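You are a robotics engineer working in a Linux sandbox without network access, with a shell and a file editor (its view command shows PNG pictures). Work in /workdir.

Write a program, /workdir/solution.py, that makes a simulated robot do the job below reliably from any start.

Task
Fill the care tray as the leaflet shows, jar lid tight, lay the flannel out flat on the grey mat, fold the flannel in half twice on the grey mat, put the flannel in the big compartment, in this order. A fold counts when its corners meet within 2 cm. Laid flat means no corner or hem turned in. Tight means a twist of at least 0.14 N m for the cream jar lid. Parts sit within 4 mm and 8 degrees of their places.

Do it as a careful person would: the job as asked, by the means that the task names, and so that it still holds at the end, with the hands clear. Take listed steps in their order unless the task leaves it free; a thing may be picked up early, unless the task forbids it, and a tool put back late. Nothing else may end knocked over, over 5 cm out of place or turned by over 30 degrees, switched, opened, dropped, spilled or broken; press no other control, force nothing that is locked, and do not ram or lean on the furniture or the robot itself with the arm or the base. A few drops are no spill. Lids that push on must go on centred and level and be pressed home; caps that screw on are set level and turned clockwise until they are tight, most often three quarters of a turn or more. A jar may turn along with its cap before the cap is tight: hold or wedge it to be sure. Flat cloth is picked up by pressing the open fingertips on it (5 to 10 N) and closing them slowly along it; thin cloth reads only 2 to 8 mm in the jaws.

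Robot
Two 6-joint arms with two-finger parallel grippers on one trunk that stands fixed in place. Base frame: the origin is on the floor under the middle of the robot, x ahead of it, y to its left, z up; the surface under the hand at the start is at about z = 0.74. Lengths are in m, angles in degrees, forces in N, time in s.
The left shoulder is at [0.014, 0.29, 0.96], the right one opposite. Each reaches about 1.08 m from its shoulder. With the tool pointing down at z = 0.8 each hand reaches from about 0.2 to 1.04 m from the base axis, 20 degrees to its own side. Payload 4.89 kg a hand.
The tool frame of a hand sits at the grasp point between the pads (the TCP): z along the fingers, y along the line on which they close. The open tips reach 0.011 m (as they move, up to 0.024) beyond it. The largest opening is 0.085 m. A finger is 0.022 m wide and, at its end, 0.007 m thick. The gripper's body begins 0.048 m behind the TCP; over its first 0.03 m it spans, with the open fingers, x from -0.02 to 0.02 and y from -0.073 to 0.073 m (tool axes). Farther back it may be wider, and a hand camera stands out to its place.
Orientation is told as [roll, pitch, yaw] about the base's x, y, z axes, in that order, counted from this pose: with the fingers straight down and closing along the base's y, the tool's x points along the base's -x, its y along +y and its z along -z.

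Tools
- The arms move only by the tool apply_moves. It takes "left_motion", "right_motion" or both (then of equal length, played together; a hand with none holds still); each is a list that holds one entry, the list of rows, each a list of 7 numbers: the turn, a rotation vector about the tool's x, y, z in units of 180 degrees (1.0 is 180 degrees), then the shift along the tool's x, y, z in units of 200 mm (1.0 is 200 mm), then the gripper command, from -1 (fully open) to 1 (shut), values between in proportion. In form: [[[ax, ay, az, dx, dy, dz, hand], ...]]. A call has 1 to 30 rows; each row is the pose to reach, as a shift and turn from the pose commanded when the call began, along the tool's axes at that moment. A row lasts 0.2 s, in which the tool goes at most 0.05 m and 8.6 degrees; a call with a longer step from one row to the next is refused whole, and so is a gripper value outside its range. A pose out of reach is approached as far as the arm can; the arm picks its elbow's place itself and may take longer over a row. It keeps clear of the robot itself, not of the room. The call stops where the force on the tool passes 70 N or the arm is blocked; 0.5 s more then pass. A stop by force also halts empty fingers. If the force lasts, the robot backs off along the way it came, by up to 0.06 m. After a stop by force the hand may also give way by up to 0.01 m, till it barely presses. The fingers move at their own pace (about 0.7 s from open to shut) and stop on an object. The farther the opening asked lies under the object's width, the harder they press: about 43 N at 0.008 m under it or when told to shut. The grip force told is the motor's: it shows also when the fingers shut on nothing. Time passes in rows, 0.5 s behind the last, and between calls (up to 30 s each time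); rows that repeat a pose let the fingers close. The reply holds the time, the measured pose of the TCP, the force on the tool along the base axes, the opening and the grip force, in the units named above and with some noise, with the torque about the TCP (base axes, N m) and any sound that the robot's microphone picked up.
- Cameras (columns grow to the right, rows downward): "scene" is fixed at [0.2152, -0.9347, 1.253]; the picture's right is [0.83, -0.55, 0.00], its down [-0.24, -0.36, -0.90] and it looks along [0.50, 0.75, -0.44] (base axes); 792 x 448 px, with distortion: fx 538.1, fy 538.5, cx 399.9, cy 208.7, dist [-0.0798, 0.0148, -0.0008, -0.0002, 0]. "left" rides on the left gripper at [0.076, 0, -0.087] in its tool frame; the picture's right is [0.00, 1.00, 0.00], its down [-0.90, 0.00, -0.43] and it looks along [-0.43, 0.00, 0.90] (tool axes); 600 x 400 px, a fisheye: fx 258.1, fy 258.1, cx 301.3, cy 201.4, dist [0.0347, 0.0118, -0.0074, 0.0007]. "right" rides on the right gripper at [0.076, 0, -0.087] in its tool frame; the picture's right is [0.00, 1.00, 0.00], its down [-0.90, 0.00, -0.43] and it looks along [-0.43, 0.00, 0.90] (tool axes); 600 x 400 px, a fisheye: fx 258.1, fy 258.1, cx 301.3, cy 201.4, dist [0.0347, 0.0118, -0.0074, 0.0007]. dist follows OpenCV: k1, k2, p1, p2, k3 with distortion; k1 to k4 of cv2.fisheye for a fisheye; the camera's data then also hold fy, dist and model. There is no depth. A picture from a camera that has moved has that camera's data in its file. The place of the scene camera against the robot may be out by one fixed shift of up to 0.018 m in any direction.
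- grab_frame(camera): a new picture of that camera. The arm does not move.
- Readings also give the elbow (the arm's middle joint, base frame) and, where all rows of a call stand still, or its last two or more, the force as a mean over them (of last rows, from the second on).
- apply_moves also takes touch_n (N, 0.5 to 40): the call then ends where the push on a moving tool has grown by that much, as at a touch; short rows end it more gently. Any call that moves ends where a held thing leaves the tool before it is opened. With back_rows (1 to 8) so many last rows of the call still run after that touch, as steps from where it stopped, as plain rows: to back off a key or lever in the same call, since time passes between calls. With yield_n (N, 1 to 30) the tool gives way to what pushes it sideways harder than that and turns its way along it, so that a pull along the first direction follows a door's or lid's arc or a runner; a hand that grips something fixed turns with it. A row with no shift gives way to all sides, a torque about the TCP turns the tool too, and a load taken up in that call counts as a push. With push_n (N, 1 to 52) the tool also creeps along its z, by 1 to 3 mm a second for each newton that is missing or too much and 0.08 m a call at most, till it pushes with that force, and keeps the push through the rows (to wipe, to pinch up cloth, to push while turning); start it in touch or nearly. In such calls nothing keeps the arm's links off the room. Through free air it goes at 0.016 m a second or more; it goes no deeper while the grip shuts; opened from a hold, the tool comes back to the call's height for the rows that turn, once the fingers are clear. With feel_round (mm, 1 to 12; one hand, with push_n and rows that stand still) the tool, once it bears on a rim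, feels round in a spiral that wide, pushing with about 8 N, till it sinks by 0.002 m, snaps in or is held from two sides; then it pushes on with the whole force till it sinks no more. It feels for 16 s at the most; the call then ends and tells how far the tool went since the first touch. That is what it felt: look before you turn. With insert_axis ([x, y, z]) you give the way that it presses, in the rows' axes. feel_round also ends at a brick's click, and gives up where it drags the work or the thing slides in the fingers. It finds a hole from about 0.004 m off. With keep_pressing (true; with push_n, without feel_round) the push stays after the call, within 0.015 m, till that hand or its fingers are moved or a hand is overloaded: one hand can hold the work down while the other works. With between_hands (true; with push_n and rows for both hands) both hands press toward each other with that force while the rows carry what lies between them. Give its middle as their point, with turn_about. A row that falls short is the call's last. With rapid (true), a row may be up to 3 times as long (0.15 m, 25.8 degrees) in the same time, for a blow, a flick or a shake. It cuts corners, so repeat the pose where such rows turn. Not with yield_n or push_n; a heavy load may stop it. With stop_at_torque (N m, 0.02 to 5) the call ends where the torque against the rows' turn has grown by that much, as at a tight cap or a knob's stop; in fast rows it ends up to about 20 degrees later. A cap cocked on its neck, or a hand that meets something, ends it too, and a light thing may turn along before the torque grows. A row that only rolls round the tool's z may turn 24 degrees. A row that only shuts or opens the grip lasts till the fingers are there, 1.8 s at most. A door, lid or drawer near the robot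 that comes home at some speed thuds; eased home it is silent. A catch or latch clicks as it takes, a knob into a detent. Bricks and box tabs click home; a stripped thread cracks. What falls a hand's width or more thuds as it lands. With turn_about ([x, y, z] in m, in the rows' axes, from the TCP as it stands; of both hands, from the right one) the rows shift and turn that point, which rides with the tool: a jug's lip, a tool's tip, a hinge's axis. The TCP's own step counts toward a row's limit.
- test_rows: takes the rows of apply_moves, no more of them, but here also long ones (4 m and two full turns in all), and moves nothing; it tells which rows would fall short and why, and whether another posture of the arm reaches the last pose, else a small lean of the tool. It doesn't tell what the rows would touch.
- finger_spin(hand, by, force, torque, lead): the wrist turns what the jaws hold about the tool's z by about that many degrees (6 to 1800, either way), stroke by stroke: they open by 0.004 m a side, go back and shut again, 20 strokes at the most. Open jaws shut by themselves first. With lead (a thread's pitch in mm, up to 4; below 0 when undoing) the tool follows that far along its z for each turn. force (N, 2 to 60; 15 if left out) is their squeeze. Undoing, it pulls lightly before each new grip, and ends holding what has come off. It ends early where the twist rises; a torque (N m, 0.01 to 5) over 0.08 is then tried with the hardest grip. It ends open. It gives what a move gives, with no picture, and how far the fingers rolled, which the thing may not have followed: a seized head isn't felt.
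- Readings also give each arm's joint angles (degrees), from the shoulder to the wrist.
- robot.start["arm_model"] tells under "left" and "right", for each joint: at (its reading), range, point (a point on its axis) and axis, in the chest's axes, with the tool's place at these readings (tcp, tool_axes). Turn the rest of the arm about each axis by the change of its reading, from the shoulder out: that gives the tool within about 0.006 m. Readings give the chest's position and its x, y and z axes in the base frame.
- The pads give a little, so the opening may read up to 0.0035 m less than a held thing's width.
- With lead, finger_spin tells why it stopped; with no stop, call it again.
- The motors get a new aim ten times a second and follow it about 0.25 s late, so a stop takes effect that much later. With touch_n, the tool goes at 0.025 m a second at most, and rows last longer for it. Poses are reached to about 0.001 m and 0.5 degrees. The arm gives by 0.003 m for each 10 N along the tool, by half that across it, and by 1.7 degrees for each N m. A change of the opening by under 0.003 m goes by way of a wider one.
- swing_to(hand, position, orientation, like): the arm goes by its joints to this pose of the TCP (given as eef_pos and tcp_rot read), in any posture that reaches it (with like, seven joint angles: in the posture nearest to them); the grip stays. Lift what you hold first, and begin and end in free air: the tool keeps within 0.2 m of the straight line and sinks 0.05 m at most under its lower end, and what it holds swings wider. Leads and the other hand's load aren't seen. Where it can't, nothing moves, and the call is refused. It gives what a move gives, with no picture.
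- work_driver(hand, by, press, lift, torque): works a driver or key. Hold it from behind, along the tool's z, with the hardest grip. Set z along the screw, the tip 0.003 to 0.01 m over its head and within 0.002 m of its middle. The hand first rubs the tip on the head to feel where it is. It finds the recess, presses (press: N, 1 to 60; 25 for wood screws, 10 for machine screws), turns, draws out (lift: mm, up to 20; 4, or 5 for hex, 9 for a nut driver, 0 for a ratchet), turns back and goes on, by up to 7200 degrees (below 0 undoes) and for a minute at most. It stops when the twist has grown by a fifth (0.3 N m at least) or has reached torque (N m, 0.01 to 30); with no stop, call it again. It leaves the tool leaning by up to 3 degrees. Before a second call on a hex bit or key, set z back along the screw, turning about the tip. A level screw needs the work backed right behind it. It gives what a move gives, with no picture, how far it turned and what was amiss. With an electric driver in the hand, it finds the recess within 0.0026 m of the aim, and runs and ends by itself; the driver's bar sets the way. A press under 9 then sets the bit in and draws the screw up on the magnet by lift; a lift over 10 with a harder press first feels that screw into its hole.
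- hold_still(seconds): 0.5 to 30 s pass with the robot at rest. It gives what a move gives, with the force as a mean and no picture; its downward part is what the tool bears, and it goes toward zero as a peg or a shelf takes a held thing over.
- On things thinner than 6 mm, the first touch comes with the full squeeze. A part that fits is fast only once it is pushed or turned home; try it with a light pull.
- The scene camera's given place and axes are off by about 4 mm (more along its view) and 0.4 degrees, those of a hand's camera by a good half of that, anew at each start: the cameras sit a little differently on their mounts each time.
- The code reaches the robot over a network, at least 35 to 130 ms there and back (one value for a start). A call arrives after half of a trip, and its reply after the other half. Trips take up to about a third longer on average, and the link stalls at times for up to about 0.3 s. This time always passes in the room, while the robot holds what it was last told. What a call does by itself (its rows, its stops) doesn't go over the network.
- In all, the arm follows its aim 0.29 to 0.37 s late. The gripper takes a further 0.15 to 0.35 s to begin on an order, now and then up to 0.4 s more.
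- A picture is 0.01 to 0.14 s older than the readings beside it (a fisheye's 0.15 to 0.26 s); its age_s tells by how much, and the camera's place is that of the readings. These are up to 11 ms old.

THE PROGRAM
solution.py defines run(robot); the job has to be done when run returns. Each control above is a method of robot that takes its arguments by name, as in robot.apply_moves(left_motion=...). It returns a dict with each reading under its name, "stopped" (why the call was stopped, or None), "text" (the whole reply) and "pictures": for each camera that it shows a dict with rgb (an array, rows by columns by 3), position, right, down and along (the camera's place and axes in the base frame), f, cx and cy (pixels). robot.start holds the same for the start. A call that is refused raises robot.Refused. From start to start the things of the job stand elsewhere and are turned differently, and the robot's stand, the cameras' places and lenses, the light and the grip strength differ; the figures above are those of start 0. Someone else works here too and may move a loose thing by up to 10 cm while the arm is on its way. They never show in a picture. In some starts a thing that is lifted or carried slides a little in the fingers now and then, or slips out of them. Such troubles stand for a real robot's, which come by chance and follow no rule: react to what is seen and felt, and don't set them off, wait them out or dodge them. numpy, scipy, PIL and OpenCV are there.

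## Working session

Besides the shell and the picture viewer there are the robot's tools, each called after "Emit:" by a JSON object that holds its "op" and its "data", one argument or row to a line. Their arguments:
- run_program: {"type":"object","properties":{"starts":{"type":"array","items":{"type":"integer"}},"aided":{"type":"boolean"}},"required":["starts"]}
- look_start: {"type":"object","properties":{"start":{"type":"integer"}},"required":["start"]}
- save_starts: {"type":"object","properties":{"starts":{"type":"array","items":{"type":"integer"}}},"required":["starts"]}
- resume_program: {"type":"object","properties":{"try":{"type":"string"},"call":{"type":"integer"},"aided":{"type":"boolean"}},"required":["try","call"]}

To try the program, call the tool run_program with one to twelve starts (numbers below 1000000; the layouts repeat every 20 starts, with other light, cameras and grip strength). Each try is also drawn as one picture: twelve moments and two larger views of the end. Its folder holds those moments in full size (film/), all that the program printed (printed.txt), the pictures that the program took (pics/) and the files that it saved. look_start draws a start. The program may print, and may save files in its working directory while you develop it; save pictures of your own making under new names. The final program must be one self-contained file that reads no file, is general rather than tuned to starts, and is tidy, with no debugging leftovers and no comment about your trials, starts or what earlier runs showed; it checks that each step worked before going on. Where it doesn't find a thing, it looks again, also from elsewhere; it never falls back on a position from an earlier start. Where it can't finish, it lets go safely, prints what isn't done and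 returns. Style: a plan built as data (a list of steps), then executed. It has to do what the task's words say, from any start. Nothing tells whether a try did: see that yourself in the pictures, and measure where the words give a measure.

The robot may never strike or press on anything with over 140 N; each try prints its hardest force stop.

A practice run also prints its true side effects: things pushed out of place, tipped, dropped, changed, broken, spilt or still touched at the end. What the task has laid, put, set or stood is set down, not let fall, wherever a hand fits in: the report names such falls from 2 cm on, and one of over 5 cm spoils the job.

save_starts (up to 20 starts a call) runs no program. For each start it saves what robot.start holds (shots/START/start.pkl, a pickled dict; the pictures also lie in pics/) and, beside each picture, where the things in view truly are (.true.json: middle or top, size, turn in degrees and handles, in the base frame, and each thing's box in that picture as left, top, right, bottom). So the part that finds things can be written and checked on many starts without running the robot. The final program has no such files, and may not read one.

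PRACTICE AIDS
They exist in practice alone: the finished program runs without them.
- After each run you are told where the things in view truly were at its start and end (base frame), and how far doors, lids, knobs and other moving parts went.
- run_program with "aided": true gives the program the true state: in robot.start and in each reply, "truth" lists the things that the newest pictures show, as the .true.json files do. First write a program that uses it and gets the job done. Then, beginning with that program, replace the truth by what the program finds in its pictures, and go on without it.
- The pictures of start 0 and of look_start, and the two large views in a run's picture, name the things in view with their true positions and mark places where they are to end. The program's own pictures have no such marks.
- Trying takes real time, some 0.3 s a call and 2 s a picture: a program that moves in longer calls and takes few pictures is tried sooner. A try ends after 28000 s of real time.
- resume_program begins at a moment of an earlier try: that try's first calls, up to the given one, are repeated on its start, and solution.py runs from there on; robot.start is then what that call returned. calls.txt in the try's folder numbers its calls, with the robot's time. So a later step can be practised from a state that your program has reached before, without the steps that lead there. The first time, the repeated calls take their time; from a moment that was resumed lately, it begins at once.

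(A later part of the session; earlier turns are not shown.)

```bash
cd /workdir && for d in 029_start42 029_start55 029_start53 029_start59; do echo "=== $d"; grep -n -B7 -A7 -m1 "TROUBLE" runs/$d/log.txt | cut -c1-200; done; echo; sed -n 1,200p runs/029_start55/log.txt | grep -A40 "SIGHT cream jar lid" | cut -c1-190 | tail -42
```

```text
=== 029_start42
135-SIGHT cream jar lid 1.3603 0.775 [0.6939, -0.5206, 0.74] 0.0 ERR [1.0, 0.4, 0.0] yaw 0 tilt 0
136-#108 apply t=191  r [0.695, -0.5208, 0.7895] [-0.2, 0.2, -74.9] F[0.0, 0.4, 0.4] w0.0552
137-#109 apply t=193 {'touch_n': 6} r [0.6932, -0.5207, 0.7646] [0.2, -0.2, -75.2] F[-0.6, 0.9, 0.8] w0.0552
138-#110 apply t=195  r [0.6931, -0.5207, 0.7646] [0.2, -0.2, -75.2] F[0.2, 0.5, -0.7] w0.0409
139-#111 apply t=200  r [0.5193, -0.2045, 0.8419] [0.0, 0.1, -65.4] F[1.4, -0.7, -0.4] w0.0401
140-#112 pic right FL [[0.592, 0.398, 0.741], [0.68, 0.335, 0.741], [0.771, 0.292, 0.741], [0.693, 0.435, 0.741]] open 0.23 top 0.802
141-HELD cream jar lid 0.175 ERR [-6.4, -3.3, -41.7] yaw 0 tilt 26
142:TROUBLE the cream jar lid has slid in the fingers
143-#113 apply t=203  r [0.6924, -0.5198, 0.7978] [0.0, 0.1, -65.4] F[-0.9, -0.3, -0.1] w0.0401
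144-#114 apply t=206 {'touch_n': 4} r [0.6926, -0.5208, 0.7595] [0.0, 0.1, -65.4] F[0.4, 0.8, 0.6] w0.0401 stopped in row 12 (right hand): touch
145-#115 apply t=207  r [0.6927, -0.5207, 0.7606] [0.0, 0.0, -65.3] F[-0.6, -0.3, 3.9] w0.0502
146-#116 apply t=209  r [0.6923, -0.5206, 0.7942] [0.1, 0.1, -65.4] F[1.0, 0.2, 0.1] w0.0490
147-#117 apply t=212  r [0.6411, -0.1448, 0.9527] [-0.1, 0.0, -0.2] F[0.0, -0.6, -0.4] w0.0853
148-#118 pic right FL [[0.592, 0.398, 0.741], [0.68, 0.335, 0.741], [0.771, 0.292, 0.741], [0.693, 0.435, 0.741]] open 0.23 top 0.802
149-AGAIN [0.6182, -0.1012, 0.742] 159.8293 0.6829
=== 029_start55
48-#41 apply t=75  r [0.343, -0.3055, 0.8209] [0.3, -0.1, 14.7] F[-0.1, 0.3, -0.1] w0.0851
49-#42 pic right FL [[0.594, 0.443, 0.742], [0.685, 0.391, 0.741], [0.789, 0.386, 0.741], [0.716, 0.522, 0.741]] open 0.27 top 0.799
50-SIGHT brown polish tin 1.2996 0.85 [0.3465, -0.3067, 0.74] 0.0 ERR [0.5, 0.1, 0.5] yaw 0 tilt 0
51-#43 apply t=77  r [0.3468, -0.3063, 0.7945] [-0.1, 0.1, 15.2] F[0.0, -0.3, -0.4] w0.0685
52-#44 apply t=79 {'touch_n': 6} r [0.3469, -0.3072, 0.7729] [-0.1, 0.0, 15.2] F[0.3, 0.0, -0.4] w0.0685
53-#45 apply t=81  r [0.3468, -0.3072, 0.7731] [-0.1, 0.0, 15.2] F[0.0, 0.2, -0.5] w0.0533
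54-#46 apply t=87  r [0.7633, -0.2245, 0.8259] [0.2, -0.1, 13.7] F[1.2, 0.2, -0.9] w0.0000 stopped in row 18 (right hand): the held thing left the tool; the commanded pose is now the measured one
55:TROUBLE stopped in row 18 (right hand): the held thing left the tool; the commanded pose is now the measured one
56-#47 apply t=88  r [0.7633, -0.2245, 0.8259] [0.2, -0.1, 13.7] F[0.6, 0.4, -0.1] w0.0102
57-#48 apply t=90  r [0.7635, -0.2244, 0.8602] [0.2, -0.1, 13.7] F[0.2, -0.6, 0.9] w0.0102
58-#49 apply t=92  r [0.7859, -0.1665, 0.9535] [-0.1, 0.0, 0.1] F[-0.1, 0.8, 0.1] w0.0850
59-#50 pic right FL [[0.594, 0.443, 0.742], [0.685, 0.391, 0.741], [0.789, 0.386, 0.741], [0.716, 0.522, 0.741]] open 0.27 top 0.799
60-AGAIN [0.7037, -0.1652, 0.74] -90.9704 0.9119
61-#51 apply t=95  r [0.7651, -0.2241, 0.8476] [-0.1, 0.0, 0.1] F[-0.1, 0.0, 0.2] w0.0850
62-#52 pic right FL [[0.594, 0.443, 0.742], [0.685, 0.391, 0.741], [0.789, 0.386, 0.741], [0.716, 0.522, 0.741]] open 0.27 top 0.799
=== 029_start53
108-#86 apply t=156  r [0.3644, -0.2744, 0.8461] [-0.3, 0.0, 12.0] F[0.3, -0.2, 0.0] w0.0855
109-#87 pic right FL [[0.487, 0.288, 0.746], [0.58, 0.233, 0.741], [0.673, 0.193, 0.741], [0.605, 0.34, 0.742]] open 0.25 top 0.793
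110-SIGHT shoe cream jar 0.7216 0.8269 [0.3626, -0.2711, 0.74] 11.1749 ERR [-0.4, -0.1, 0.0] yaw -1 tilt 0
111-#88 apply t=159  r [0.3636, -0.2705, 0.8184] [0.2, 0.3, 11.4] F[-0.9, -0.6, 0.8] w0.0584
112-#89 apply t=162 {'touch_n': 6} r [0.3618, -0.2719, 0.7769] [0.1, -0.2, 11.0] F[0.8, 0.6, -0.4] w0.0584
113-#90 apply t=164  r [0.3618, -0.2719, 0.777] [0.1, -0.2, 11.0] F[-0.3, 0.0, 3.6] w0.0442
114-#91 apply t=166  r [0.4444, -0.2924, 0.8425] [-0.1, -0.1, 5.3] F[-1.7, 1.0, 1.6] w0.0000 stopped in row 8 (right hand): the held thing left the tool; the commanded pose is now the measured one
115:TROUBLE stopped in row 8 (right hand): the held thing left the tool; the commanded pose is now the measured one
116-#92 apply t=168  r [0.4443, -0.2933, 0.8404] [0.0, 0.2, 5.3] F[0.9, -0.5, 0.0] w0.0098
117-#93 apply t=169  r [0.4447, -0.2925, 0.8755] [0.0, 0.2, 5.3] F[-0.1, 0.3, 0.0] w0.0098
118-#94 apply t=172  r [0.6365, -0.2375, 0.9534] [-0.3, 0.1, 0.0] F[-0.2, -0.3, 0.3] w0.0853
119-#95 pic right FL [[0.487, 0.288, 0.746], [0.58, 0.233, 0.741], [0.673, 0.193, 0.741], [0.605, 0.34, 0.742]] open 0.25 top 0.793
120-AGAIN [0.6018, -0.1922, 0.742] 179.3206 0.8732
121-#96 apply t=175  r [0.4477, -0.2918, 0.8448] [0.2, -0.4, 11.3] F[-0.2, 1.1, -0.5] w0.0853
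122-#97 pic right FL [[0.487, 0.288, 0.746], [0.58, 0.233, 0.741], [0.673, 0.193, 0.741], [0.605, 0.34, 0.742]] open 0.25 top 0.793
=== 029_start59

SIGHT cream jar lid 1.382 0.975 [0.4722, -0.2988, 0.74] 0.0 ERR [0.0, 0.3, 0.0] yaw 0 tilt 0
#108 apply t=201  r [0.472, -0.2987, 0.788] [0.1, -0.3, -45.1] F[0.5, 0.3, -0.2] w0.0554
#109 apply t=203 {'touch_n': 6} r [0.4723, -0.2985, 0.7649] [0.1, -0.3, -45.1] F[0.0, 0.2, -0.9] w0.0554
#110 apply t=205  r [0.4723, -0.2985, 0.7649] [-0.2, -0.1, -44.8] F[-0.4, -0.6, -0.3] w0.0411
#111 apply t=209  r [0.8307, -0.2276, 0.8407] [0.1, 0.1, -61.1] F[0.1, 0.4, -0.7] w0.0411
#112 pic right FL [[0.594, 0.443, 0.742], [0.685, 0.391, 0.741], [0.789, 0.386, 0.741], [0.716, 0.522, 0.741]] open 0.27 top 0.799
HELD cream jar lid 1.0 ERR [-0.4, -0.0, -0.2] yaw 0 tilt 1
FOLLOW [-0.0005, 0.0015, 0.0] 0.296 0.9375
#113 apply t=210  r [0.8328, -0.226, 0.8336] [0.2, 0.1, -60.6] F[-0.2, -0.7, 0.1] w0.0411
#114 apply t=213 {'touch_n': 3} r [0.8323, -0.225, 0.8239] [0.0, 0.0, -60.6] F[1.1, -1.6, 1.0] w0.0411 stopped in row 11 (right hand): touch
LID -0.001
#115 apply t=214  r [0.8326, -0.226, 0.8247] [0.0, 0.1, -60.6] F[0.2, 0.8, -0.4] w0.0511
#116 finge t=267 {'hand': 'right', 'by': 720, 'force': 20, 'lead': np.float64(2.5), 'torque': 0.22} r [0.8324, -0.2266, 0.8209] [-0.6, -0.1, -15.1] F[1.0, 0.7, 0.6] w0.0600 fingers rolled: 5
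#117 apply t=269  r [0.8325, -0.2266, 0.8209] [-0.6, -0.1, -15.1] F[0.4, 0.4, 0.5] w0.0689
#118 apply t=270  r [0.832, -0.2271, 0.8565] [-0.6, -0.1, -15.1] F[0.7, 0.2, 0.5] w0.0689
#119 apply t=272  r [0.7883, -0.1663, 0.9533] [-0.1, -0.2, -0.1] F[0.1, -0.1, 0.2] w0.0848
#120 pic right FL [[0.594, 0.443, 0.742], [0.685, 0.391, 0.741], [0.789, 0.386, 0.741], [0.716, 0.522, 0.741]] open 0.27 top 0.799
AGAIN
#121 apply t=275  r [0.6427, -0.0527, 1.053] [0.2, 0.1, -0.2] F[0.0, 0.2, 0.1] w0.0848
#122 pic right FL [[0.594, 0.443, 0.742], [0.685, 0.391, 0.741], [0.789, 0.386, 0.741], [0.716, 0.522, 0.741]] open 0.27 top 0.799
#123 apply t=278  r [0.4826, -0.275, 1.0537] [-0.1, 0.3, 0.3] F[-0.2, 0.3, 0.5] w0.0848
#124 pic right FL [[0.594, 0.443, 0.742], [0.685, 0.391, 0.741], [0.789, 0.386, 0.741], [0.716, 0.522, 0.741]] open 0.27 top 0.799
#125 apply t=280  r [0.6813, -0.3047, 1.0534] [0.1, 0.0, -0.2] F[-0.2, -0.2, 0.1] w0.0848
#126 pic right FL [[0.594, 0.443, 0.742], [0.685, 0.391, 0.741], [0.789, 0.386, 0.741], [0.716, 0.522, 0.741]] open 0.27 top 0.799
#127 apply t=282  r [0.8719, -0.2551, 1.053] [0.0, 0.0, -0.2] F[-0.1, -0.7, -0.6] w0.0848
#128 pic right FL [[0.594, 0.443, 0.742], [0.685, 0.391, 0.741], [0.789, 0.386, 0.741], [0.716, 0.522, 0.741]] open 0.27 top 0.799
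#129 apply t=285  r [0.8483, -0.1657, 0.8928] [0.0, -0.1, 0.3] F[0.3, 0.7, 1.4] w0.0848
#130 pic right FL [[0.594, 0.443, 0.742], [0.685, 0.391, 0.741], [0.789, 0.386, 0.741], [0.716, 0.522, 0.741]] open 0.27 top 0.799
TRAY [0.716, -0.1493, 0.7401] -98.5578 0.8171 [0.0, 0.0, 0.0, 0.0, 0.0, 0.0]
#131 apply t=288  r [0.8343, -0.2268, 0.8449] [0.0, -0.1, 0.3] F[0.2, -0.6, -0.8] w0.0268
#132 apply t=292 {'touch_n': 3} r [0.8338, -0.2258, 0.8321] [0.0, -0.1, 0.3] F[0.6, 0.7, 1.1] w0.0268 stopped in row 12 (right hand): touch
#133 apply t=293  r [0.8348, -0.2265, 0.8663] [0.0, -0.1, 0.3] F[-0.4, -0.4, -0.1] w0.0268
TOP cream jar lid 0.0005 ERR [0.9, 0.1, -33.9] yaw 0 tilt 0
#134 apply t=296  r [0.7523, -0.1495, 0.953] [-0.1, 0.1, 0.0] F[-0.4, 0.4, 0.3] w0.0849
#135 pic right FL [[0.594, 0.443, 0.742], [0.685, 0.391, 0.741], [0.789, 0.386, 0.741], [0.716, 0.522, 0.741]] open 0.27 top 0.799
#136 apply t=298  r [0.4805, -0.335, 1.0197] [0.0, 0.0, -0.1] F[-0.4, 0.5, -0.3] w0.0849
END black polish tin ERR [-0.6, -1.8, 0.6] yaw 0 tilt 0
END brown polish tin ERR [0.7, 1.3, 0.6] yaw 0 tilt 0
END suede block ERR [1.1, -1.2, 0.1] yaw 0 tilt 0
END horsehair brush ERR [-0.2, -0.1, 0.1] yaw 0 tilt 0
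END shoe cream jar ERR [0.9, 0.1, 0.1] yaw 0 tilt 0
```

View /workdir/runs/029_start47/film.png

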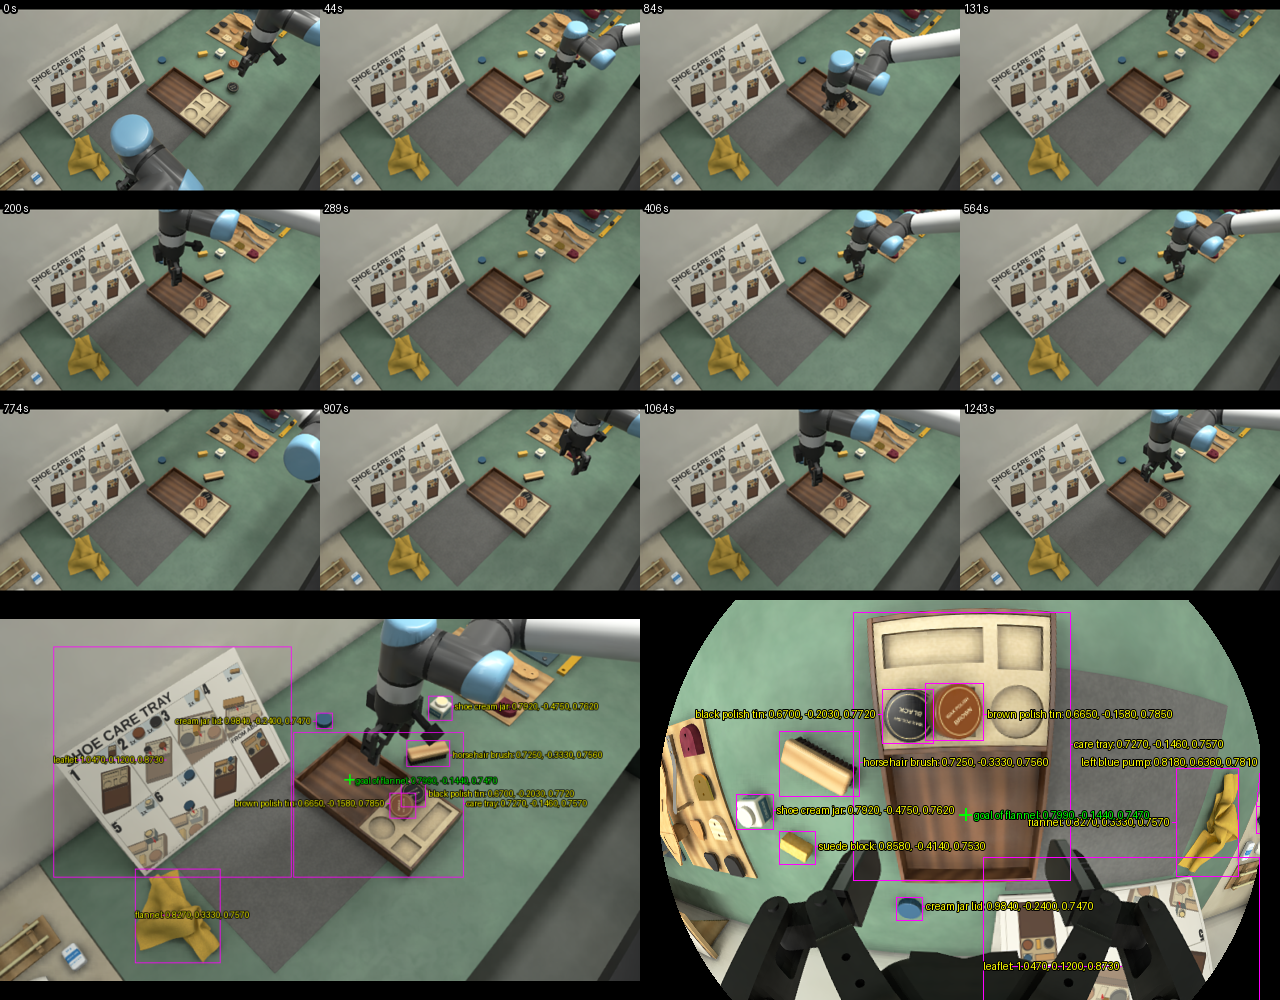

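```bash
cd /workdir && sed -n 72,100p runs/054_start101/log.txt | cut -c1-170; tail -3 runs/054_start101/log.txt | cut -c1-170; python3 - <<'E'
import pickle, cv2, numpy as np, glob
fs=sorted(glob.glob('/workdir/runs/054_start101/p*.pkl'))
ims=[]
for f in fs:
    d=pickle.load(open(f,'rb')); n=int(f[-7:-4])
    if n>54 and d['cam']=='right' and len(ims)<3: ims.append(d['pic']['rgb'][...,::-1])
cv2.imwrite('/workdir/view/a.png',np.hstack(ims))
E
```

```text
#63 pic left FL [[0.517, -0.383, 0.892], [0.506, -0.421, 0.87], [0.606, -0.265, 0.751], [0.514, -0.284, 0.761]] open 0.21 top 1.0
#64 apply t=145  l [0.4785, 0.5786, 1.0216] [-0.3, 0.0, 0.1] F[-0.5, 0.4, 0.1] w0.0847
#65 apply t=148  r [0.6967, -0.2538, 1.0741] [-0.4, -0.2, 0.4] F[-0.1, 0.2, 0.2] w0.0851
#66 pic right FL [[0.731, -0.207, 0.968], [0.711, -0.245, 0.93], [0.752, -0.187, 0.771], [0.688, -0.241, 0.784]] open 0.14 top 1.066
#67 apply t=151  r [0.831, -0.1686, 1.0903] [0.0, 0.1, -0.1] F[0.3, 0.3, 0.1] w0.0851
#68 pic right FL [[0.861, -0.114, 0.983], [0.834, -0.167, 0.948], [0.866, -0.1, 0.784], [0.797, -0.173, 0.805]] open 0.15 top 1.082
#69 apply t=154  r [0.9477, -0.0891, 1.0932] [8.8, -22.2, -1.8] F[0.4, 0.3, -0.8] w0.0851
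#70 pic right FL [[0.955, -0.013, 0.997], [0.973, -0.087, 0.966], [0.885, -0.045, 0.808], [0.955, -0.123, 0.824]] open 0.14 top 1.099
TROUBLE the flannel is not to be seen
#71 apply t=156  l [0.4788, 0.5782, 1.0222] [-0.1, 0.1, 0.1] F[-0.3, 0.3, 0.5] w0.0847 r [0.9477, -0.0891, 1.0934] [8.8, -22.3, -1.8] F[-0.2, -0.2, -0.2] w0.0851
#72 apply t=159  l [0.481, 0.5746, 1.0196] [0.1, -0.3, -0.4] F[-0.3, -0.1, 0.2] w0.0847 r [0.4801, -0.3867, 1.019] [0.4, -0.2, 0.3] F[-0.9, 0.1, -0.2] w0.0851
CYCLE
#73 apply t=163  l [0.6267, 0.1666, 1.0131] [0.1, 0.2, 0.2] F[0.0, -0.7, 0.6] w0.0847
#74 pic left FL [[0.51, -0.349, 0.905], [0.498, -0.385, 0.879], [0.594, -0.273, 0.747], [0.513, -0.286, 0.771]] open 0.19 top 1.012
#75 apply t=165  l [0.6981, 0.3441, 1.0693] [0.1, 0.2, 0.2] F[-0.2, 0.2, 0.1] w0.0847
#76 pic left FL [[0.51, -0.348, 0.905], [0.498, -0.385, 0.879], [0.594, -0.273, 0.747], [0.513, -0.286, 0.771]] open 0.19 top 1.012
#77 apply t=168  l [0.6995, 0.0966, 1.0725] [-0.1, -0.1, -0.3] F[0.2, -0.2, 0.7] w0.0847
#78 pic left FL [[0.51, -0.349, 0.905], [0.498, -0.385, 0.879], [0.594, -0.273, 0.747], [0.513, -0.286, 0.771]] open 0.19 top 1.012
#79 apply t=171  l [0.4998, 0.2459, 1.0751] [-0.1, -0.2, 0.2] F[0.0, -0.2, -0.7] w0.0847
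#80 pic left FL [[0.509, -0.347, 0.906], [0.499, -0.384, 0.879], [0.594, -0.273, 0.747], [0.513, -0.286, 0.771]] open 0.19 top 1.012
#81 apply t=174  l [0.5461, -0.0039, 1.0734] [0.0, -0.1, 0.2] F[0.3, 0.2, -0.2] w0.0847
#82 pic left FL [[0.509, -0.348, 0.905], [0.498, -0.384, 0.879], [0.594, -0.273, 0.747], [0.513, -0.286, 0.771]] open 0.19 top 1.012
#83 apply t=178  l [0.4839, 0.5767, 1.0223] [0.0, 0.2, -0.2] F[-0.3, 0.0, 0.1] w0.0847
#84 apply t=180  r [0.6987, -0.2527, 1.0739] [0.1, 0.0, -0.2] F[-1.1, -0.4, 0.6] w0.0851
#85 pic right FL [[0.717, -0.201, 0.964], [0.705, -0.255, 0.935], [0.72, -0.213, 0.767], [0.657, -0.254, 0.79]] open 0.15 top 1.066
#86 apply t=183  r [0.8155, -0.1728, 1.0934] [-0.1, 0.0, -0.3] F[0.5, -1.0, 0.1] w0.0851
#87 pic right FL [[0.843, -0.11, 0.987], [0.832, -0.166, 0.95], [0.841, -0.139, 0.788], [0.778, -0.173, 0.809]] open 0.15 top 1.086
#88 apply t=186  r [0.9336, -0.0882, 1.093] [7.9, -20.8, -1.3] F[-0.4, 0.5, 0.2] w0.0851
#89 pic right FL [[0.956, -0.02, 0.995], [0.951, -0.075, 0.962], [0.883, -0.071, 0.81], [0.888, -0.091, 0.82]] open 0.14 top 1.098
TROUBLE the flannel is not to be seen
#223 apply t=428  l [0.4788, 0.5771, 1.0212] [0.1, -0.2, 0.0] F[0.7, -0.1, -0.4] w0.0847 r [0.9262, -0.0975, 1.0926] [6.8, -18.7, -1.2] F[-0.1, -0.3, -0.2] w0.0851
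#224 apply t=431  l [0.4808, 0.5781, 1.02] [0.1, -0.2, -0.1] F[-0.1, 0.0, -0.1] w0.0847 r [0.4786, -0.381, 1.0173] [0.6, -0.4, 0.0] F[-0.5, 0.5, -0.1] w0.0851
```

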